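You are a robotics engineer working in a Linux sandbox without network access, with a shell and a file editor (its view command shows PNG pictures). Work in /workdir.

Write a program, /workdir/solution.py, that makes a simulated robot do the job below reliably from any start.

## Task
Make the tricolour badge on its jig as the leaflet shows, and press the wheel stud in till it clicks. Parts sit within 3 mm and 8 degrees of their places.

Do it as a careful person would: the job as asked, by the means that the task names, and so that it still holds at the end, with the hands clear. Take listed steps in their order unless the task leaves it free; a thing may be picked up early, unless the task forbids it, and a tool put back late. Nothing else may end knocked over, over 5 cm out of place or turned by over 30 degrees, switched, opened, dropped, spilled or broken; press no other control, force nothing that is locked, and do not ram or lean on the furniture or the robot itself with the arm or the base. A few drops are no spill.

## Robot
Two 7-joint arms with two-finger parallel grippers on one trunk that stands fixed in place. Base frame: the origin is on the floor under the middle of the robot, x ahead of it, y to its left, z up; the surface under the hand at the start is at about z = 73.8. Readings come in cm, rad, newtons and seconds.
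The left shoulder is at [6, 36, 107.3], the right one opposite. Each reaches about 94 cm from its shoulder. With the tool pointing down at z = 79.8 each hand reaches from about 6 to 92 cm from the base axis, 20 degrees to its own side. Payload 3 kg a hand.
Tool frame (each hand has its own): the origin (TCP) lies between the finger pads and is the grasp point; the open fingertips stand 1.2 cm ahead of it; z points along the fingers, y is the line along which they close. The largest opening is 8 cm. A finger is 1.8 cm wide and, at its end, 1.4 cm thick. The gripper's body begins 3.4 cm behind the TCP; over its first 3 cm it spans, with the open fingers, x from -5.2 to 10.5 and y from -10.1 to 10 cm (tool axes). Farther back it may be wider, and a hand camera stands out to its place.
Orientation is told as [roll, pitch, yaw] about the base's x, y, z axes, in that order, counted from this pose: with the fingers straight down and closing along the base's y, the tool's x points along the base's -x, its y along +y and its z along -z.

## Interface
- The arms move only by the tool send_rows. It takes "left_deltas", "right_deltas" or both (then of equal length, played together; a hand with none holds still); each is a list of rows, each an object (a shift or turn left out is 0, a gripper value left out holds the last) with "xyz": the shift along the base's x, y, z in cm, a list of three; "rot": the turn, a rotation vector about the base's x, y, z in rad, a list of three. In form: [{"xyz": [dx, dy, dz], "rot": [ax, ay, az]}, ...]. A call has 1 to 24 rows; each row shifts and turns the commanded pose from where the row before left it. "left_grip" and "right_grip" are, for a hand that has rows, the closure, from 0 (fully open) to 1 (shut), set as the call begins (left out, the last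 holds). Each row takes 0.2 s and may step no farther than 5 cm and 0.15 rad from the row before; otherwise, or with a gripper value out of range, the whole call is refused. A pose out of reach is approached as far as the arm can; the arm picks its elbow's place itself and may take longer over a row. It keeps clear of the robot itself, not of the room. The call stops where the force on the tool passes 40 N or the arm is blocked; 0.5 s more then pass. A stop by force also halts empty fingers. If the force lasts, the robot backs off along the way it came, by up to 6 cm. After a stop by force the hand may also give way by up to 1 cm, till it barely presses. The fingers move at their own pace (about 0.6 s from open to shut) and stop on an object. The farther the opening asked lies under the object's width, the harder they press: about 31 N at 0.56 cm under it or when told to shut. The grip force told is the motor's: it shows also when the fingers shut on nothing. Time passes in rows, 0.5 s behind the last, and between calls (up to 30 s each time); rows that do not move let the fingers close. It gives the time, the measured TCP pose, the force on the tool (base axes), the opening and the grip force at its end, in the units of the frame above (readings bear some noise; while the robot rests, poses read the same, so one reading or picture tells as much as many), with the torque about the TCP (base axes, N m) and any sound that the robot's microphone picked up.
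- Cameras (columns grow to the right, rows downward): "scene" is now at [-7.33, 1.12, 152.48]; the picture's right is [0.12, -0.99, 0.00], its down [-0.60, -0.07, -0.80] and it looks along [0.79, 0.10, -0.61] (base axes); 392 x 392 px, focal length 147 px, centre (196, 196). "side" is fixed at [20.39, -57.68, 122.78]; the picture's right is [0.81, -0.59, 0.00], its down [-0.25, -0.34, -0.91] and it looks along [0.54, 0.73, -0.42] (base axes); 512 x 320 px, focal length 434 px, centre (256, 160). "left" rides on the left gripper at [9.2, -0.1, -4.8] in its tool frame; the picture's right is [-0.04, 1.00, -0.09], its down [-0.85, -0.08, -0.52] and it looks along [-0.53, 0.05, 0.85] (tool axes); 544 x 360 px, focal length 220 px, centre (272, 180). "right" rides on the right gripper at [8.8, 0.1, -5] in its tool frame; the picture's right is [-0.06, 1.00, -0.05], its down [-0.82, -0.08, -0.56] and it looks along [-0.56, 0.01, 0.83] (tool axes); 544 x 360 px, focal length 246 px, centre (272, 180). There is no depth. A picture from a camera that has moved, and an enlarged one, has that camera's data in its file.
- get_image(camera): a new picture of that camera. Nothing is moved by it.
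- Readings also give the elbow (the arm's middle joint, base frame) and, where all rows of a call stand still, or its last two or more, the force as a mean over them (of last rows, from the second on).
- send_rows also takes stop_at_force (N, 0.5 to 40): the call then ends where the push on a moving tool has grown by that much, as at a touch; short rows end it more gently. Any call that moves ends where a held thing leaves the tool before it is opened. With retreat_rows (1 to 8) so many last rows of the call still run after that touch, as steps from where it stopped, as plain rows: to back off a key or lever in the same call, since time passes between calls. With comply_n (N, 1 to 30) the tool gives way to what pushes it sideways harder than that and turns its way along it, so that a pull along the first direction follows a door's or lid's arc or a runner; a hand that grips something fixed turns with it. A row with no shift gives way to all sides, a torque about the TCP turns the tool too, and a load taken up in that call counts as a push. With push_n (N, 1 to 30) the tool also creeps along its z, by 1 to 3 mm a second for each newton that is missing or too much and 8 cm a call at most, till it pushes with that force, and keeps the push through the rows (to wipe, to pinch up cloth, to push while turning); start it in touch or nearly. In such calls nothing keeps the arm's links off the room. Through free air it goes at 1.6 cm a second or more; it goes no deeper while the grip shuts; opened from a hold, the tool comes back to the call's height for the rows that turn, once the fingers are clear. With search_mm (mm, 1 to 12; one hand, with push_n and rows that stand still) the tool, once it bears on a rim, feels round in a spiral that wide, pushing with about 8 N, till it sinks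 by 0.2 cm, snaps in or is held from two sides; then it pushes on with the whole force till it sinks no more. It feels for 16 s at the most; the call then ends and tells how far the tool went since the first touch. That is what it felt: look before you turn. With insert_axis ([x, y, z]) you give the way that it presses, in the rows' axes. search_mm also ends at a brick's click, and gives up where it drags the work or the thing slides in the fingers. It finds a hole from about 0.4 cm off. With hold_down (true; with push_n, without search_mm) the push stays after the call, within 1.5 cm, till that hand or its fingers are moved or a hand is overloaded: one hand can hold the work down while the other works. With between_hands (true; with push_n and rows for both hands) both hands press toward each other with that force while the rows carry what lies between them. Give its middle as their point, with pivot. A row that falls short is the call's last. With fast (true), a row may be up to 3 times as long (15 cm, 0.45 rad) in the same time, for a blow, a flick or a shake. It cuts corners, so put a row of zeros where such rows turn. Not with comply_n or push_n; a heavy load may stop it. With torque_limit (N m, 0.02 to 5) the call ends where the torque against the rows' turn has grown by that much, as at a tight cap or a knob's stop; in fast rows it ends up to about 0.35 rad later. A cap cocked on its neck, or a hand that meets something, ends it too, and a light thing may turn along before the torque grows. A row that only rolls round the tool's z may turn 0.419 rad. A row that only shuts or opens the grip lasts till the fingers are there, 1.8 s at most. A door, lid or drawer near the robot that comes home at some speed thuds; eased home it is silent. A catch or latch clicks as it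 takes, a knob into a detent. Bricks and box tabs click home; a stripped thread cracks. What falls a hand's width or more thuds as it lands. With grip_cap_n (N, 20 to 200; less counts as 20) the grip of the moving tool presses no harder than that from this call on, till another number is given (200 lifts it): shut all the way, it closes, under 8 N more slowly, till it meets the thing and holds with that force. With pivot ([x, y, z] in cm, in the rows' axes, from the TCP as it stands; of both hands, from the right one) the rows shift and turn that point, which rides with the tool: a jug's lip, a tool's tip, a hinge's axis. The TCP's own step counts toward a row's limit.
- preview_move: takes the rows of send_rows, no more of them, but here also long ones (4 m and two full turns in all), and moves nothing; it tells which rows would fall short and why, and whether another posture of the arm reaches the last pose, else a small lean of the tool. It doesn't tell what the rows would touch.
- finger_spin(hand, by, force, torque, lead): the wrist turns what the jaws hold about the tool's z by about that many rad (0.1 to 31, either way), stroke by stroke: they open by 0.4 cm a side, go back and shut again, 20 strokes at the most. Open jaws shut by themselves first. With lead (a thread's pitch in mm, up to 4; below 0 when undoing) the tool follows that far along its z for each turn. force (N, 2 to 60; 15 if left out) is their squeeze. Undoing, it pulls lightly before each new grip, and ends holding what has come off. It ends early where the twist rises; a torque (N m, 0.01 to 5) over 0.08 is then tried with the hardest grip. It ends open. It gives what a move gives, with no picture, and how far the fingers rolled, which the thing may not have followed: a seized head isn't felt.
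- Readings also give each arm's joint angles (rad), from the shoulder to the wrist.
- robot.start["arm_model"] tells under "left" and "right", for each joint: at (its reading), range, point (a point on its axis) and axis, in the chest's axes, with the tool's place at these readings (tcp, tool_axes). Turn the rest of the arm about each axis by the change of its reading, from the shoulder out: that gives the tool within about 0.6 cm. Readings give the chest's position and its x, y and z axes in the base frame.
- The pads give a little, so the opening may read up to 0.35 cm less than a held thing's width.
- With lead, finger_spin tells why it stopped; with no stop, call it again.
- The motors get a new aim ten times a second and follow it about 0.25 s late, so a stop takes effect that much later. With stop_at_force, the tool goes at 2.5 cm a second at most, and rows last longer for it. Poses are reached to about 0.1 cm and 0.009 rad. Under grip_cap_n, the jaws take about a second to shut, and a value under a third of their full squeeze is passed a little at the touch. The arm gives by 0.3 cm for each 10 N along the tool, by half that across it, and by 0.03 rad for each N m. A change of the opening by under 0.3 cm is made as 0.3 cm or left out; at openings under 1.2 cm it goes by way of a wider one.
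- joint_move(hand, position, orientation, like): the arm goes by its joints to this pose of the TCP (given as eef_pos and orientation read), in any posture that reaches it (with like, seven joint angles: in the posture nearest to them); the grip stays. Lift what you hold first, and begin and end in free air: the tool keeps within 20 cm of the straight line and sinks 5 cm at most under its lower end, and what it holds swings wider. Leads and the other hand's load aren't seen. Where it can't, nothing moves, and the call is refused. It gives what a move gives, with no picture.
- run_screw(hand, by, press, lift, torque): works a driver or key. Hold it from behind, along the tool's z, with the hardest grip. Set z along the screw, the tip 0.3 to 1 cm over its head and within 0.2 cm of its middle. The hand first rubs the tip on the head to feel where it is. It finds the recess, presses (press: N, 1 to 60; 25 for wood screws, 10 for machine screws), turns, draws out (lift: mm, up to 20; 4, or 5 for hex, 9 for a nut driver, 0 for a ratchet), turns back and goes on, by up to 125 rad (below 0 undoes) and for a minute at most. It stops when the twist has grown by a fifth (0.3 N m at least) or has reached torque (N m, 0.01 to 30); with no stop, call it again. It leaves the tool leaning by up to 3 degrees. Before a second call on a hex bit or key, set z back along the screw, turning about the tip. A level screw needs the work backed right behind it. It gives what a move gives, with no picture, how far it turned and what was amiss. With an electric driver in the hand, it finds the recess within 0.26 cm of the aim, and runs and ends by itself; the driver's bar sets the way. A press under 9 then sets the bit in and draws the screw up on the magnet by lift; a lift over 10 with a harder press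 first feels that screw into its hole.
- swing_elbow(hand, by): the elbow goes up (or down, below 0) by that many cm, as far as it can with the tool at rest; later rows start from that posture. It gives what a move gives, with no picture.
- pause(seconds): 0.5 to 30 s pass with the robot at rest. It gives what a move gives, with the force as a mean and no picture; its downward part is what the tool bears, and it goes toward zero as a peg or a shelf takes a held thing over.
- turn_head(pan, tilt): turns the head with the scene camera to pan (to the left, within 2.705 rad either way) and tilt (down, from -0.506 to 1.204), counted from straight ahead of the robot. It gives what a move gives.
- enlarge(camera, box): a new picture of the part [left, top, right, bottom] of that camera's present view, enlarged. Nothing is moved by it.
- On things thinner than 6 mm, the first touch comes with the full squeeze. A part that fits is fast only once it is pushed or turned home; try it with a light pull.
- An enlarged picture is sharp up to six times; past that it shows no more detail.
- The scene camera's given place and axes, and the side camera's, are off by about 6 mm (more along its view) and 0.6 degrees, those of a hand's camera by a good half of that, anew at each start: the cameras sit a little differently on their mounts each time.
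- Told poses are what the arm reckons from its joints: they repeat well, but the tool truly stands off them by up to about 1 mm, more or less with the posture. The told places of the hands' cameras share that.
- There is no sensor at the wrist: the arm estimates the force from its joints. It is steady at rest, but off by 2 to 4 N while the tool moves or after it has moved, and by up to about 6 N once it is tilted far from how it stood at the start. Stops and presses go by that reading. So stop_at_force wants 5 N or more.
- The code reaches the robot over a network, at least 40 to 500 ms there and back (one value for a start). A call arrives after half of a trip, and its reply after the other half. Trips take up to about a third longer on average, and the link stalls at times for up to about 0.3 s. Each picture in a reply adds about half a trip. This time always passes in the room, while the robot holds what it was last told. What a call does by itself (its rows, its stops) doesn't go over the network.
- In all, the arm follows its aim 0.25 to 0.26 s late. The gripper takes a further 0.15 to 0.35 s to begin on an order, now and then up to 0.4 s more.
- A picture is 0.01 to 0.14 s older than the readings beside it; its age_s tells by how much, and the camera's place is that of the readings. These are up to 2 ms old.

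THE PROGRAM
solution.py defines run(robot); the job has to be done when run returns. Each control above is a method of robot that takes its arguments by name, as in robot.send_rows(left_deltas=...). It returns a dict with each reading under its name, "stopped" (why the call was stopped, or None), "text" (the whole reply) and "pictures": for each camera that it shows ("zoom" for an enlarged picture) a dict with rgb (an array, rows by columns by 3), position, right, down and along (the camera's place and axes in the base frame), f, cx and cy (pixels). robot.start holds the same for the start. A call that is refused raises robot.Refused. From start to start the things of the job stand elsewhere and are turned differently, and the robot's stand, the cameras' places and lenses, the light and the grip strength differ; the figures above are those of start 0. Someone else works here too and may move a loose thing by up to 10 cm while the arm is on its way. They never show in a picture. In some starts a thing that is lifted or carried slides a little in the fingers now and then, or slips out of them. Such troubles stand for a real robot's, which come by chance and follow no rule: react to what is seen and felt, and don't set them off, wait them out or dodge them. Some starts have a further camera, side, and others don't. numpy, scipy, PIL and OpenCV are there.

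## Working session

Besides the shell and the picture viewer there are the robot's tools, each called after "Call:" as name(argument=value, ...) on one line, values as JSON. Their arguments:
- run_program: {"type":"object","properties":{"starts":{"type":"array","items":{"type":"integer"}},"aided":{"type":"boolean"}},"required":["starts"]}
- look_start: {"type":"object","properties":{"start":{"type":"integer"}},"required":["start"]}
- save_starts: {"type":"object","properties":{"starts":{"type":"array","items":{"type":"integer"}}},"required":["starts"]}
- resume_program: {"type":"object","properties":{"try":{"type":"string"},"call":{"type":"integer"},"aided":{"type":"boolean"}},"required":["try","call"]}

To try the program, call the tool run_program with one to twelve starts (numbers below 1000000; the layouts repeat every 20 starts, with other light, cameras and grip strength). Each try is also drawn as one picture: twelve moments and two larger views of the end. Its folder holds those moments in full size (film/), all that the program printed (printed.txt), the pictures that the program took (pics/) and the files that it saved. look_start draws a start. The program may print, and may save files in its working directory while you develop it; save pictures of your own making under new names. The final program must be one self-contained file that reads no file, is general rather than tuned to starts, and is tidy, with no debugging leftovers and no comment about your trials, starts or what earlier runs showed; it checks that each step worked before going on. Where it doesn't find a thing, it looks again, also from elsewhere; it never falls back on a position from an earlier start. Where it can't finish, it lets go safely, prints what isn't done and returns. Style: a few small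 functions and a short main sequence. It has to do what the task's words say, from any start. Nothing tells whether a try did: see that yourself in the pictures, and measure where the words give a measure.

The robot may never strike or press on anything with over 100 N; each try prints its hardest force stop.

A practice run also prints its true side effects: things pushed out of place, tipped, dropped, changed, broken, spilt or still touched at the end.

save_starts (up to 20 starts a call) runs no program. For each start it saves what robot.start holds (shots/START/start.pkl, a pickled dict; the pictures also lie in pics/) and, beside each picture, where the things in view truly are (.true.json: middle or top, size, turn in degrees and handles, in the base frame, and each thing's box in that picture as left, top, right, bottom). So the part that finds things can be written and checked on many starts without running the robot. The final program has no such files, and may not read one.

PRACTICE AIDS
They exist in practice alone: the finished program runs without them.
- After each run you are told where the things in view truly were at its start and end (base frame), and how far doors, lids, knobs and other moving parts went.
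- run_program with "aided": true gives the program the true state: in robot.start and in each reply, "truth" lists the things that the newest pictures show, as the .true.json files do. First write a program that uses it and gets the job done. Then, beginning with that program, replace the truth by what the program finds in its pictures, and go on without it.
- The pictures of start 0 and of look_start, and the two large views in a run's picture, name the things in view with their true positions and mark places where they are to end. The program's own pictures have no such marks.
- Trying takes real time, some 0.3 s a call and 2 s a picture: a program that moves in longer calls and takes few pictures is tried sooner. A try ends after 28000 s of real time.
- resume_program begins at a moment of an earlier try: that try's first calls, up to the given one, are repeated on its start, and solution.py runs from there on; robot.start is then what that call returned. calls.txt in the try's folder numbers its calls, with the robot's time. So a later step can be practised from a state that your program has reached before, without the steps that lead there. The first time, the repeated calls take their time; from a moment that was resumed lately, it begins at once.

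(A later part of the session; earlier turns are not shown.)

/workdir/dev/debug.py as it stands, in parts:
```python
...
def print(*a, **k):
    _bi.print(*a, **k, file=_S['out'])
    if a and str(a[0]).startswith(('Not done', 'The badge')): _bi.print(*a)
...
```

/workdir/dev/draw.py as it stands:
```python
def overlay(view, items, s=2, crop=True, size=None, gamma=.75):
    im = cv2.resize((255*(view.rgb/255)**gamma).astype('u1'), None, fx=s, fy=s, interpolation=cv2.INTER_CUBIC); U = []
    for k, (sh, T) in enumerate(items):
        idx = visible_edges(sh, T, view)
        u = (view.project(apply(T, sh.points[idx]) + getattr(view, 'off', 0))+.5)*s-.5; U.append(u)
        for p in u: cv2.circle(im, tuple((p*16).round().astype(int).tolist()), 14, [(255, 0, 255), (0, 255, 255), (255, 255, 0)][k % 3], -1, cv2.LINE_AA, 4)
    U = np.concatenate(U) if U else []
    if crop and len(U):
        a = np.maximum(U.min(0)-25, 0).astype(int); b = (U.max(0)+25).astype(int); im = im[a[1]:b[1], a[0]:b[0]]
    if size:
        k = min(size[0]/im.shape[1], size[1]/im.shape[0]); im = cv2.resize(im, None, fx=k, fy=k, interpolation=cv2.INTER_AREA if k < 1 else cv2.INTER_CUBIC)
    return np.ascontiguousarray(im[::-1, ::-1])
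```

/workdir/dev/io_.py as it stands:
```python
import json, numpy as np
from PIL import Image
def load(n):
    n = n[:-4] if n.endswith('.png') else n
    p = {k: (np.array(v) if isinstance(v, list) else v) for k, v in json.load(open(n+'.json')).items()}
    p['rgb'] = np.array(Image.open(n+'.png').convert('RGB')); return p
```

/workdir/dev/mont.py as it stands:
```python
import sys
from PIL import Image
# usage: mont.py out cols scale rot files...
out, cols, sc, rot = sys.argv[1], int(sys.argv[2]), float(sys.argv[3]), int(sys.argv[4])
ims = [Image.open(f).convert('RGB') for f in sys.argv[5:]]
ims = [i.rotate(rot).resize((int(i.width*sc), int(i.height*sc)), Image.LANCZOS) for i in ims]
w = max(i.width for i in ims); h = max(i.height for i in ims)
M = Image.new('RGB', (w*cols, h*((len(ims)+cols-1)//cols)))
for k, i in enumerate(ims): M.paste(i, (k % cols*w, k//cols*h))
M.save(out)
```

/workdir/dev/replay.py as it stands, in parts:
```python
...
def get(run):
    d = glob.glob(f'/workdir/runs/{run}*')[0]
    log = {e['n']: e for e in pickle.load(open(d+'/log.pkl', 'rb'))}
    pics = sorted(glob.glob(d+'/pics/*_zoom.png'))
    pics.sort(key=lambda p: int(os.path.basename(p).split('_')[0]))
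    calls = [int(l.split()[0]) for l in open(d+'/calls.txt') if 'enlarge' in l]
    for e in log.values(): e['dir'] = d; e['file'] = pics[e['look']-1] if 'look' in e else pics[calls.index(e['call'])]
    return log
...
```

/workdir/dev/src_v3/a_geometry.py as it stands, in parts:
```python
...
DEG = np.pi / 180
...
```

```bash
cd /workdir && python dev/brief.py 020 'NONE|NOTSEAT|!! [^D]|i\(.*i\(|real|Error|stop|PRESS|DRAG|OVERT' | cut -c1-200 | sed 's/ #[0-9]*:0\.[0-9]*//g' | awk '!/OVERTURN/ || n++<6' | head -70; grep -n "STOP" runs/020_start2[03]/log.txt | grep -v "as was a\|left the tool" | cut -c1-260
```

```text
== 020_start20
 cal0.41 cal0.43 #12NONE(tail board 0.34)
[78] green tail left c0.10 !! DRILL #34NONE(green tail 0.27)
[97] DRAG green tail c0
[107] green tail left c1.75 [112]stop i(.00,-.01,.19|4,0|j.51) S(.04,.01|0,1|j.46) OK
[130] white tail left c0.04 !! DRILL #50NONE(white tail 0.17) #51NONE(white tail 0.15) #52NONE(white tail 0.14) #53NONE(white tail 0.0) #54NONE(white tail 0.13) #55NONE(white tail 0.
[175] white tail left c3.59 #64NONE(white tail 0.17) !! it isn't where it was #66NONE(white tail 0.22) #67NONE(white tail 0.17) #68NONE(white tail 0.15) #69NONE(white tail 0.0) #70NONE(white 
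[215] white tail left c3.71 #80NONE(white tail 0.15) !! it isn't where it was #82NONE(white tail 0.18) #83NONE(white tail 0.16) #84NONE(white tail 0.16) #85NONE(white tail 0.0) #86NONE(white 
[278] white tail left c2.22 #112NONE(white tail 0.14) !! it isn't where it was #114NONE(white tail 0.19) #115NONE(white tail 0.16) #116NONE(white tail 0.16) #117NONE(white tail 0.0) #118NONE
[340] DRAG white tail c0 #144NONE(white tail 0.21)
[551] DRAG fan c0 [555]stop
[560] DRAG fan c0 [565]the force on the tool passed its limit at 40 N (th #215NONE(fan 0.17)
[570] DRAG fan c0 pv pv pv
[583] fan left c2.65 !! it keeps shifting jm pv pv
[634] fan left c2.58 #233NONE(fan 0.09) !! it isn't where it was #235NONE(fan 0.19) pv pv pv pv pv pv
[686] large rosette left c1.82 !! DRILL jm #259NONE(large rosette 0.26)
[790] wheel stud right c5.95 [799]F [-0.7, 0.6, 0.1]['heard: thud'] !! DRILL #295NONE(wheel stud 0.1)
[815] wheel stud right c4.57 S(.07,.13|0,0|j.51h.43) OK [856]F [-7.9, 1.0, 25.4]['heard: snap'] PRESS True
real 2017 cpu 670
== 020_start22
[142] DRAG white tail c0 !! no hand can get at it
[316] DRAG orange tail c0
[378] DRAG fan c0
[387] OVERTURN fan c0
[387] DRAG fan c0 #117NONE(fan 0.31)
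[397] OVERTURN fan c0 jm
[508] fan right c4.45 #152NONE(jig 0.32) #155NONE(jig 0.32) #158NONE(jig 0.25) i(-.16,.28,.37|0,-0|j.48) #161NONE(jig 0.26) [534]stop i(.09,-.23,.57|0,-0|j.42) i(-.09,.08,.08|0,0|j.55) S(.14
[602] small rosette right c0.80 !! DRILL #197NONE(jig 0.35) #198NONE(jig 0.35) #199NONE(jig 0.14) #200NONE(jig 0.11)
[630] small rosette right c0.30 #206NONE(large rosette 0.08) #207NONE(jig 0.24) #208NONE(jig 0.24) !! the jig isn't where it was
[653] small rosette left c0.32 #211NONE(small rosette 0.01) !! it isn't where it was #212NONE(jig 0.34) #213NONE(jig 0.35) #214NONE(jig 0.13) #215NONE(jig 0.1) #216NONE(jig 0.34) #217NONE(jig 0.12) #2
[716] wheel stud right c3.47 [726]F [-0.8, -0.8, 1.5]['heard: thud'] !! DRILL #246NONE(wheel stud 0.28) jm
[752] wheel stud right c2.17 i(-.12,.05,2.96|0,-0|j.46h.4) i(-.20,-.02,1.86|0,-0|j.46h.43) S(.10,.19|1,-0|j.44h.41) OK [790]F [-5.2, -3.4, 17.7]['heard: snap'] PRESS True
real 1769 cpu 457
repeats [16]
== 020_start23
[113] DRAG green tail c0 #37NONE(green tail 0.19)
[125] DRAG green tail c0 #39NONE(green tail 0.2)
[137] DRAG green tail c0 #41NONE(green tail 0.17)
[247] DRAG orange tail c0
[259] orange tail right c0.21 [265]the force on the tool passed its limit at 166 N (t !! the fingers didn't get it
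[276] orange tail left c0.63 !! the fingers didn't get it
[294] orange tail right c1.86 !! the fingers didn't get it jm
[407] DRAG fan c0 [412]the force on the tool passed its limit at 40 N (th #119NONE(fan 0.2)
[417] OVERTURN fan c0
[418] fan right c3.63 #122NONE(fan 0.1) #123NONE(fan 0.18) #124NONE(fan 0.23) #125NONE(fan 0.1) #126NONE(fan 0.1) #127NONE(fan 0.25) #128NONE(fan 0.09) jm #129NONE(fan 0.11) #130NONE(fan 0.1
real 10918 cpu 6608
== 020_start25
[137] DRAG white tail c0 !! no hand can get at it
[245] DRAG white tail c0 !! no hand can get at it
real 313 cpu 54
repeats [18]
runs/020_start20/log.txt:472:     [565] t=1185.3 left 23 rows {'push_n': 6} -> [60.37  0.37 76.61] F [0.6, -1.7, 1.6] gap 0.0 STOP stopped in row 20 (left hand): the force on the tool passed its limit at 40 N (the readings are from after the 
runs/020_start23/log.txt:218:     [265] t=454.1 right 1 rows {'grip_cap_n': 20, 'right_grip': 1.0} -> [55.01  2.33 75.72] F [0.5, -1.3, 1.6] gap 0.54 STOP stopped in row 1 (right hand): the force on the tool passed its limit at 166 N (the readings are from aft
runs/020_start23/log.txt:355:     [412] t=688.3 right 23 rows {'push_n': 6} -> [ 61.53 -14.13  78.81] F [2.6, 1.5, 1.4] gap 0.0 STOP stopped in row 17 (right hand): the force on the tool passed its limit at 40 N (the readings are from after th 
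```

```bash
cd /workdir && sed -n 207,262p runs/020_start23/log.txt | grep -v "none\|jig:" | cut -c1-230; sed -n 345,372p runs/020_start23/log.txt | grep -v none | cut -c1-200
```

```text
PLAN [247] DRAG orange tail cost 0
     [250] t=422.4 right 1 rows {'grip_cap_n': 20, 'right_grip': 1.0} -> [63.35  1.89 81.98] F [0.8, 1.0, 1.4] gap 0.0  
     [251] t=425.6 right 13 rows {'stop_at_force': 8} -> [63.4   1.91 76.88] F [0.8, 0.8, 2.5] gap 0.0  
     feel error [ 0.04 -0.01 -0.03 -0.11  0.03  0.29]
     [252] t=430.8 right 23 rows {'push_n': 6} -> [52.5   2.   75.61] F [3.1, -0.9, 4.5] gap 0.0  
  #072 move_part/find orange tail: [0.59] [60.34  1.15 74.01] tilt 0.0 yaw -12.5 d [ 3.41  0.33 -0.97]
PLAN [259] orange tail right cost 0.21 grip [-5.7   0.    1.23] w 2.0 c 0.00 pick [54.61  2.36 75.55 -0.   -0.    2.92] place [63.12 -3.2  79.84  0.02  0.08  2.86] real 369
     [261] t=449.1 right 1 rows {'grip_cap_n': 20, 'right_grip': 0.625} -> [54.7   2.43 80.49] F [1.7, -1.8, 0.2] gap 2.99  
  #073 move_part/pick orange tail: [0.55] [60.48  1.1  74.12] tilt 0.0 yaw -12.4 d [ 0.3  -0.02 -0.19]
     [264] t=452.6 right 8 rows {'stop_at_force': 8} -> [54.98  2.33 75.54] F [1.3, -0.9, 0.9] gap 2.99  
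     feel error [ 0.02  0.02 -0.01 -0.25 -0.06  0.11]
     [265] t=454.1 right 1 rows {'grip_cap_n': 20, 'right_grip': 1.0} -> [55.01  2.33 75.72] F [0.5, -1.3, 1.6] gap 0.54 STOP stopped in row 1 (right hand): the force on the tool passed its limit at 166 N (the readings are from af
orange tail: the fingers didn't get it; trying again
     [266] t=455.1 right 1 rows {'grip_cap_n': 20, 'right_grip': 0.8574999999999999} -> [55.02  2.35 75.66] F [1.4, -1.6, 1.6] gap 1.09  
  #075 look_afresh/find orange tail: [0.71] [60.49  1.17 73.67] tilt 0.0 yaw -7.9 d [-0.04  0.09 -0.64]
PLAN [276] orange tail left cost 0.63 grip [-5.7   0.    1.23] w 2.0 c 0.00 pick [54.45  1.97 75.44 -0.    0.   -0.14] place [63.02 -3.35 79.73  0.02  0.08 -0.27] real 388
     [278] t=475.1 left 1 rows {'grip_cap_n': 20, 'left_grip': 0.625} -> [54.41  1.84 80.45] F [-2.1, 2.0, -1.8] gap 2.99  
  #076 move_part/pick orange tail: [0.77] [60.29  1.17 74.  ] tilt 0.0 yaw -7.9 d [ 0.19 -0.02 -0.21]
     [281] t=478.7 left 8 rows {'stop_at_force': 8} -> [54.36  2.06 75.49] F [-2.3, 0.9, -1.2] gap 2.99  
     feel error [-0.    0.07  0.05 -0.11  0.01 -0.03]
     [282] t=480.8 left 1 rows {'grip_cap_n': 20, 'left_grip': 1.0} -> [54.37  2.04 75.53] F [-1.9, 1.9, -1.0] gap 0.0  
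orange tail: the fingers didn't get it; trying again
     [283] t=481.8 left 1 rows {'grip_cap_n': 20, 'left_grip': 0.925} -> [54.37  2.04 75.53] F [-2.1, 2.1, -1.0] gap 0.61  
  #078 look_afresh/find orange tail: [0.63] [60.46  1.14 73.76] tilt 0.0 yaw -7.2 d [ 0.45 -0.06 -0.44]
PLAN [294] orange tail right cost 1.86 grip [-5.7   0.    1.23] w 2.0 c 0.00 pick [54.4   1.87 75.53 -0.    0.    3.02] place [63.04 -3.38 79.82  0.02  0.08  2.88] real 407
     [296] t=508.3 right 1 rows {'grip_cap_n': 20, 'right_grip': 0.625} -> [54.41  1.93 80.56] F [1.2, 0.2, 1.5] gap 2.99  
  #079 move_part/pick orange tail: [0.52] [60.42  1.13 74.13] tilt 0.0 yaw -7.0 d [ 0.37 -0.03 -0.18]
     [299] t=511.9 right 8 rows {'stop_at_force': 8} -> [54.83  1.86 75.55] F [1.5, -0.6, 2.0] gap 2.99  
     feel error [ 0.03  0.04  0.02 -0.01 -0.11 -0.07]
     [300] t=513.9 right 1 rows {'grip_cap_n': 20, 'right_grip': 1.0} -> [54.83  1.86 75.58] F [0.2, -1.6, 2.7] gap 0.0  
orange tail: the fingers didn't get it; trying again
     [301] t=514.9 right 1 rows {'grip_cap_n': 20, 'right_grip': 0.925} -> [54.82  1.85 75.58] F [1.2, -1.0, 0.8] gap 0.61  
     joint_move 529.5 [-0.037, -0.513, -0.052, 2.576, -0.028, 1.079, -0.072] None
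  #081 look_afresh/find orange tail: [0.75] [60.44  1.32 73.87] tilt 0.0 yaw -5.6 d [-0.02  0.2  -0.43]
PLAN [312] orange tail left cost 2.73 grip [-5.7   0.    1.23] w 2.0 c 0.00 pick [54.65  1.86 75.4  -0.   -0.   -0.1 ] place [62.93 -3.71 79.68  0.02  0.08 -0.24] real 428
     [314] t=538.2 left 1 rows {'grip_cap_n': 20, 'left_grip': 0.625} -> [54.57  1.77 80.41] F [-3.8, 0.7, -0.3] gap 2.99  
  #082 move_part/pick orange tail: [0.8] [60.32  1.29 73.99] tilt 0.0 yaw -5.7 d [ 0.01 -0.02 -0.18]
     [317] t=541.7 left 8 rows {'stop_at_force': 8} -> [54.43  1.86 75.38] F [-3.0, 0.4, 0.3] gap 2.99  
     feel error [ 0.01 -0.01 -0.02 -0.14 -0.22  0.04]
     [318] t=543.4 left 1 rows {'grip_cap_n': 20, 'left_grip': 1.0} -> [54.47  1.9  75.39] F [-2.4, 0.9, 0.7] gap 1.9  
  #083 insert/check_hold orange tail: [0.77] [68.52 -5.   80.25] tilt 4.8 yaw -13.6 d [ 0.16 -0.03 -0.16]
     rel [0.4  0.01 2.51] [1.22 4.62 0.21] 
  #085 line_up/check_hold orange tail: [0.72] [68.17 -4.99 78.9 ] tilt 5.3 yaw -13.6 d [ 0.08 -0.03 -0.06]
     rel [0.01 0.02 1.21] [1.47 4.95 0.25] 
     [324] t=550.6 left 3 rows {'stop_at_force': 8} -> [62.57 -3.68 80.55] F [-4.8, -0.1, -0.7] gap 1.9  
     feel error [ 0.01 -0.06  0.   -0.24  0.11 -0.36]
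     [325] t=551.9 left 3 rows {'stop_at_force': 8} -> [62.62 -3.61 80.3 ] F [-4.7, 0.7, -0.1] gap 1.9  
     feel error [0.06 0.01 0.04 0.28 0.1  0.11]
     [326] t=553.1 left 3 rows {'stop_at_force': 8} -> [62.52 -3.57 79.89] F [-3.3, 1.3, 0.5] gap 1.9  
     feel error [-0.04  0.05 -0.09 -0.21 -0.25  0.14]
     [327] t=554.1 left 2 rows {'stop_at_force': 8} -> [62.55 -3.61 79.76] F [-3.2, 1.4, 0.5] gap 1.9  
     [399] t=669.1 right 1 rows {'grip_cap_n': 20, 'right_grip': 1.0} -> [ 68.15 -12.93  81.96] F [2.8, -2.0, 2.0] gap 0.0  
     [400] t=670.1 right 1 rows {'grip_cap_n': 20, 'right_grip': 0.925} -> [ 68.15 -12.92  81.96] F [2.8, -2.1, 1.9] gap 0.61  
  #117 look_afresh/find jig: [0.52] [71.29 -6.95 77.67] tilt 0.1 yaw 0.3 d [ 0.06 -0.08  0.09]
  #118 look_afresh/find fan: [0.53] [ 67.21 -11.31  76.77] tilt 0.0 yaw -76.1 d [-0.51 -0.79 -3.88]
PLAN [407] DRAG fan cost 0
     [410] t=681.2 right 1 rows {'grip_cap_n': 20, 'right_grip': 1.0} -> [ 67.74 -13.58  83.67] F [0.7, -0.9, -0.4] gap 0.0  
     [411] t=684.4 right 13 rows {'stop_at_force': 8} -> [ 67.75 -13.56  78.72] F [1.6, -0.9, 1.9] gap 0.0  
     feel error [-0.02  0.05  0.04  0.11 -0.39  0.22]
     [412] t=688.3 right 23 rows {'push_n': 6} -> [ 61.53 -14.13  78.81] F [2.6, 1.5, 1.4] gap 0.0 STOP stopped in row 17 (right hand): the force on the tool passed its limit at 40 N (the readings are
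  #119 move_part/find fan: [0.08 0.11 0.14 0.2 ] NONE [ 56.46 -19.02  77.77] tilt 33.1v yaw 126.7 d [ 0.21 -6.76  1.  ]
  #120 move_part/find fan: [0.1  0.13 0.14 0.6 ] [ 65.09 -18.84  75.46] tilt 0.9v yaw 109.9 d [ 0.73 -0.05 -0.36]
PLAN [417] OVERTURN fan cost 0
PLAN [418] fan right cost 3.63 grip [ 2.12 -1.27 -0.84] w 2.96 c 0.87 pick [ 63.17 -17.29  76.28   0.13  -0.14   0.8 ] place [46.13 -0.   80.37 -1.36 -0.79  2.09] real 652
     [420] t=726.2 right 1 rows {'grip_cap_n': 20, 'right_grip': 0.505} -> [ 63.24 -17.34  81.34] F [-1.5, -0.9, -0.9] gap 4.01  
  #121 move_part/pick fan: [0.59] [ 64.66 -18.72  75.73] tilt 0.2v yaw 109.6 d [-0.44  0.13  0.27]
     [423] t=729.8 right 8 rows {'stop_at_force': 8} -> [ 62.71 -17.11  76.53] F [2.0, -1.5, 2.0] gap 4.01  
     feel error [-0.04  0.04 -0.04 -0.2   0.09 -0.22]
     [424] t=731.4 right 1 rows {'grip_cap_n': 20, 'right_grip': 1.0} -> [ 62.73 -17.16  76.56] F [1.6, -1.8, 0.7] gap 2.75  
     [427] t=741.0 right 11 rows {'stop_at_force': 8} -> [46.18  0.03 80.36] F [-0.5, 0.3, 3.3] gap 2.75  
     feel error [ 0.05  0.04 -0.04  0.08  0.29 -0.02]
     [428] t=742.5 right 1 rows {'grip_cap_n': 20, 'right_grip': 0.58125} -> [46.17  0.02 80.35] F [-0.5, 0.3, 3.3] gap 3.37  
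  #122 move_part/find fan: [0.1  0.04 0.05 0.1 ] NONE [45.65 -0.98 76.94] tilt 21.2v yaw -52.8 d [-3.09 -1.5  -3.33]
  #123 move_part/find fan: [0.07 0.13 0.12 0.18] NONE [56.06 -9.14 77.42] tilt 20.5v yaw -50.2 d [-1.08  5.4   1.6 ]
  #124 move_part/find fan: [0.07 0.1  0.15 0.23] NONE [58.98 -5.49 77.44] tilt 45.6v yaw 122.0 d [ 2.1  -1.19  1.62]
  #125 move_part/find fan: [0.04 0.06 0.04 0.1 ] NONE [46.89 -1.95 78.7 ] tilt 35.3v yaw 122.0 d [ 0.75 -2.49  2.89]
```

```bash
cd /workdir && grep "#\(152\|158\|197\|206\|207\|208\|211\|212\) " runs/020_start22/log.txt | cut -c1-150; grep "#0\(50\|6[234]\) " runs/020_start20/log.txt | cut -c1-150;  python dev/mont.py /tmp/m.png 3 0.62 0 runs/020_start22/o158.jpg runs/020_start22/o197.jpg runs/020_start22/o207.jpg runs/020_start20/o050.jpg runs/020_start23/o122.jpg $(ls runs/020_start25/o*.jpg | tail -1)
```

```text
  #152 check_hold/check_jig jig: [0.24 0.32] NONE [75.79 -0.9  77.23] tilt 0.2 yaw -4.2 d [-0.17  0.24  0.26]
  #158 check_hold/check_jig jig: [0.24 0.25] NONE [75.95 -0.98 76.91] tilt 0.2 yaw -3.1 d [ 0.08  0.15 -0.1 ]
  #197 look_afresh/find jig: [0.33 0.35] NONE [65.71 -0.14 76.96] tilt 0.1 yaw 174.5 d [-10.16   0.95   0.05]
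  #206 check_hold/check_jig large rosette: [0.05 0.08] NONE [65.44  1.18 78.02] tilt 0.0 yaw 4.7 d [-0.46  1.32 -0.32]
  #207 check_hold/check_jig jig: [0.22 0.24] NONE [75.84 -0.96 76.92] tilt 0.3 yaw -3.2 d [10.14 -0.83 -0.03]
  #208 check_hold/check_jig jig: [0.23 0.24] NONE [65.41  0.33 76.61] tilt 0.3 yaw 174.5 d [-0.28  0.46 -0.34]
  #211 move_part/pick small rosette: [0.01 0.01] NONE [51.5  -0.28 73.06] tilt 48.9 yaw 2.9 d [ 0.83 -0.31 -1.06]
  #212 look_afresh/find jig: [0.34 0.34] NONE [65.72 -0.13 76.99] tilt 0.2 yaw 174.5 d [ 0.01 -0.02  0.  ]
  #050 look_afresh/find white tail: [0.14 0.16 0.17] NONE [75.85 14.87 81.7 ] tilt 48.0 yaw -18.3 d [3.17 1.05 0.64]
  #062 look_afresh/find white tail: [0.04 0.06 0.06] NONE [ 76.95 -19.26  75.15] tilt 4.3 yaw 40.7 d [ 3.45  9.45 -1.34]
  #063 look_afresh/find white tail: [0.09 0.15 0.36] [62.17 10.07 81.29] tilt 40.8 yaw -178.0 d [-5.33  3.28  4.8 ]
  #064 move_part/pick white tail: [0.17 0.16] NONE [61.14  9.54 82.77] tilt 34.2 yaw -178.8 d [ 0.01 -0.56  0.49]
```

View /tmp/m.png

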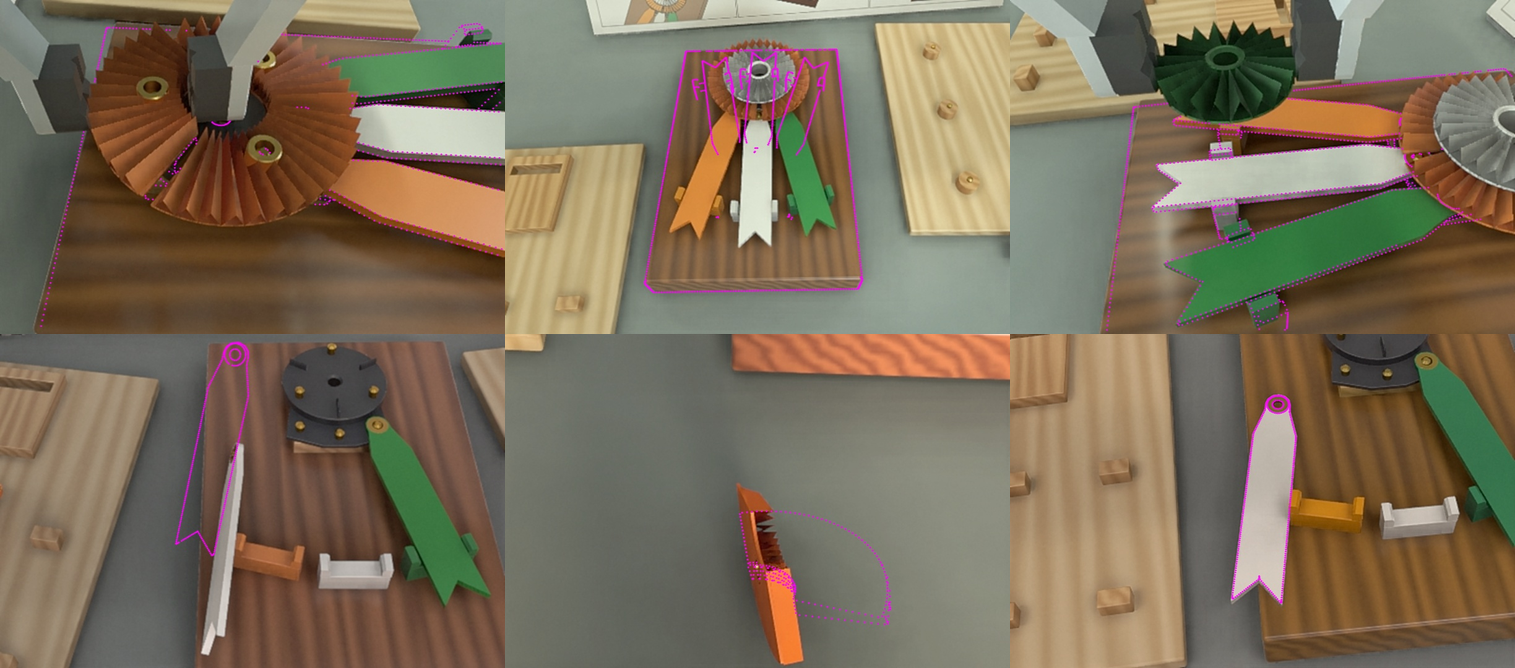

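```bash
cd /workdir && sed -i 's/return Shape(jig_shape().solids + .*/return Shape(jig_shape().solids + [apply(o, s) for n, o in J for s in PARTS[n].shape.solids if not PARTS[n].pleated], covers=[apply(o, s) for n, o in J for s in PARTS[n].shape.solids if PARTS[n].pleated])/' dev/replay.py; grep " jig: " runs/020_start22/log.txt | sed 's/ d .*//; s/ \+/ /g; s/check_hold\/check_jig/h/; s/sighting\/check_jig/s/; s/look_afresh\/find/f/; s/ jig://; s/tilt.*yaw//' | awk 'NR>8 && NR<62' | paste - - | cut -c1-140; cat > /tmp/g.py <<'EOF'
exec(open('/workdir/dev/offline.py').read())
L=get('020_start22')
for n,o in L[207]['on_jig']: print(n, o[:3,3], round(np.arctan2(o[1,0],o[0,0])/DEG,1))
EOF
python /tmp/g.py; grep TRI runs/020_start22/log.txt | head -7
```

```text
 #035 h [0.63] [75.81 -0.98 76.86]  -5.6	 #037 h [0.64] [75.85 -0.96 76.88]  -5.5
 #039 h [0.65] [75.83 -0.96 76.86]  -5.6	 #041 s [0.64] [75.83 -0.97 76.91]  -5.6
 #043 s [0.51] [75.85 -0.97 76.88]  -5.6	 #045 f [0.55] [76.03 -1.03 77.01]  -5.9
 #047 f [0.56] [76.01 -1.04 77.04]  -5.9	 #049 f [0.56] [76.01 -1.04 76.99]  -5.9
 #051 f [0.56] [76.02 -1.02 77.01]  -5.9	 #053 f [0.55] [76.01 -1.04 77. ]  -5.9
 #055 f [0.56] [76.01 -1.07 77.04]  -5.9	 #057 f [0.56] [76.01 -1.04 77.02]  -5.9
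 #059 f [0.55] [75.99 -1.05 77. ]  -5.9	 #061 f [0.56] [76.02 -1.04 77. ]  -5.9
 #063 f [0.55] [76.02 -1.07 77.02]  -5.9	 #065 f [0.55] [76.04 -1.04 77.02]  -5.9
 #067 f [0.55] [75.99 -1.04 77.02]  -5.9	 #069 f [0.55] [76.01 -1.06 77. ]  -6.0
 #071 f [0.55] [76. -1.06 77.02]  -5.9	 #073 f [0.55] [76.01 -1.06 77. ]  -5.9
 #075 f [0.55] [76.02 -1.05 77. ]  -5.9	 #077 f [0.55] [75.99 -1.06 76.99]  -5.9
 #081 h [0.61] [75.82 -1.04 76.88]  -5.9	 #083 h [0.55] [75.84 -1.03 76.87]  -5.9
 #085 h [0.5] [75.86 -1.04 76.86]  -5.8	 #087 s [0.58] [75.98 -1. 76.91]  -5.9
 #089 s [0.46 0.46] [75.96 -0.98 76.93]  -5.9	 #091 f [0.53] [76.01 -1.03 77.01]  -5.9
 #096 h [0.51] [75.95 -1.05 76.9 ]  -6.0	 #098 h [0.39 0.41] [75.95 -1.07 76.87]  -6.1
 #100 h [0.47 0.48] [75.93 -1.04 76.87]  -6.0	 #102 s [0.39 0.39] [75.93 -1.1 76.89]  -5.6
 #104 s [0.38 0.37] [75.93 -1.15 76.85]  -5.3	 #106 s [0.42 0.42] [75.92 -1.14 76.89]  -5.7
 #108 s [0.39 0.38] [75.94 -1.21 76.83]  -4.7	 #110 s [0.42 0.41] [75.96 -1.2 76.85]  -4.2
 #112 s [0.36 0.35] [75.92 -1.17 76.91]  -4.4	 #114 f [0.41 0.4 ] [75.98 -1.27 76.99]  -4.2
 #123 h [0.47 0.47] [75.76 -1.02 76.86]  -5.7	 #125 h [0.41 0.43] [75.77 -1.11 76.85]  -5.2
 #127 h [0.46 0.47] [75.8 -1.09 76.92]  -5.3	 #129 s [0.49] [75.86 -1.08 76.96]  -4.4
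 #131 s [0.46 0.45] [75.87 -1.08 76.96]  -4.5	 #133 f [0.39 0.39] [75.98 -1.15 76.98]  -5.5
 #138 h [0.46 0.47] [75.82 -1.06 76.86]  -4.0	 #140 h [0.44 0.44] [75.75 -1.08 76.87]  -3.7
 #142 h [0.41 0.41] [75.77 -1.01 76.88]  -3.1	 #144 s [0.38 0.39] [75.83 -1.01 76.75]  -4.1
 #146 s [0.42 0.42] [75.84 -1.06 76.79]  -3.8	 #148 f [0.33 0.37] [75.96 -1.15 76.97]  -5.6
 #152 h [0.24 0.32] NONE [75.79 -0.9 77.23]  -4.2	 #153 h [0.34 0.3 ] [75.82 -1.18 76.96]  -5.5
 #155 h [0.25 0.32] NONE [75.82 -0.9 77.22]  -4.4	
jig [0. 0. 0.] 0.0
back [0. 0. 0.] -0.3
orange tail [-2.93  1.92  0.22] -16.3
green tail [-2.95 -1.9   0.22] 11.0
white tail [-3.44  0.02  0.22] -2.0
fan [0.   0.04 0.69] -1.4
fan [-0.03  0.01  0.69] -119.5
fan [0.01 0.   0.69] 119.9
large rosette [-0.2  -0.01  1.39] 13.2
TRI back [-0.04  0.02 -0.01] [-0.01 -0.18 -0.32]
TRI green tail [0.06 0.04 0.01] [ 0.   -0.03  0.23]
TRI white tail [0.13 0.02 0.06] [0.31 0.3  0.11]
TRI orange tail [-0.03 -0.18 -0.04] [-0.09  0.44 -2.23]
TRI green tail [ 0.16 -0.16 -0.04] [-0.39  0.77 -2.52]
TRI white tail [ 0.07 -0.05  0.08] [-0.33 -1.21 -2.84]
TRI fan [-0.08  0.05  0.01] [-0.25  0.15 -0.15]
```

```bash
cd /workdir && grep "#\(040\|042\|086\|088\|099\|10[1-9]\|111\) .*tail" runs/020_start22/log.txt | cut -c1-150; python dev/mont.py /tmp/m.png 2 1 0 runs/020_start22/o104.jpg runs/020_start22/o112.jpg
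```

```text
  #040 on_seat/sighting green tail: [0.7] [72.78 -2.53 77.14] tilt 0.0 yaw 8.7 d [0.06 0.03 0.05]
  #042 on_seat/sighting green tail: [0.65] [72.78 -2.52 77.13] tilt 0.0 yaw 8.8 d [ 0.07  0.05 -0.  ]
  #086 on_seat/sighting white tail: [0.52] [73.02 -0.43 76.73] tilt 0.0 yaw -5.7 d [ 0.58  0.24 -0.37]
  #088 on_seat/sighting white tail: [0.6] [72.62 -0.58 77.27] tilt 0.0 yaw -5.7 d [0.06 0.05 0.16]
  #099 insert/check_hold orange tail: [0.77] [73.26  1.16 77.2 ] tilt 4.9 yaw -20.0 d [-0.02 -0.    0.02]
  #101 on_seat/sighting orange tail: [0.61] [73.19  0.93 77.01] tilt 0.0 yaw -21.5 d [-0.03 -0.25 -0.08]
  #103 on_seat/sighting orange tail: [0.71] [73.06  0.9  77.16] tilt 0.0 yaw -21.6 d [-0.13 -0.2   0.06]
  #105 on_seat/sighting green tail: [0.7] [72.88 -2.93 77.14] tilt 0.0 yaw 6.4 d [ 0.07 -0.16  0.11]
  #107 on_seat/sighting green tail: [0.59] [72.87 -2.9  77.12] tilt 0.0 yaw 6.3 d [ 0.07 -0.17  0.04]
  #109 on_seat/sighting white tail: [0.59] [72.73 -0.93 77.02] tilt 2.7 yaw -7.7 d [ 0.22 -0.01  0.03]
  #111 on_seat/sighting white tail: [0.61] [72.52 -0.92 77.25] tilt 0.0 yaw -6.4 d [-0.01  0.01  0.2 ]
```

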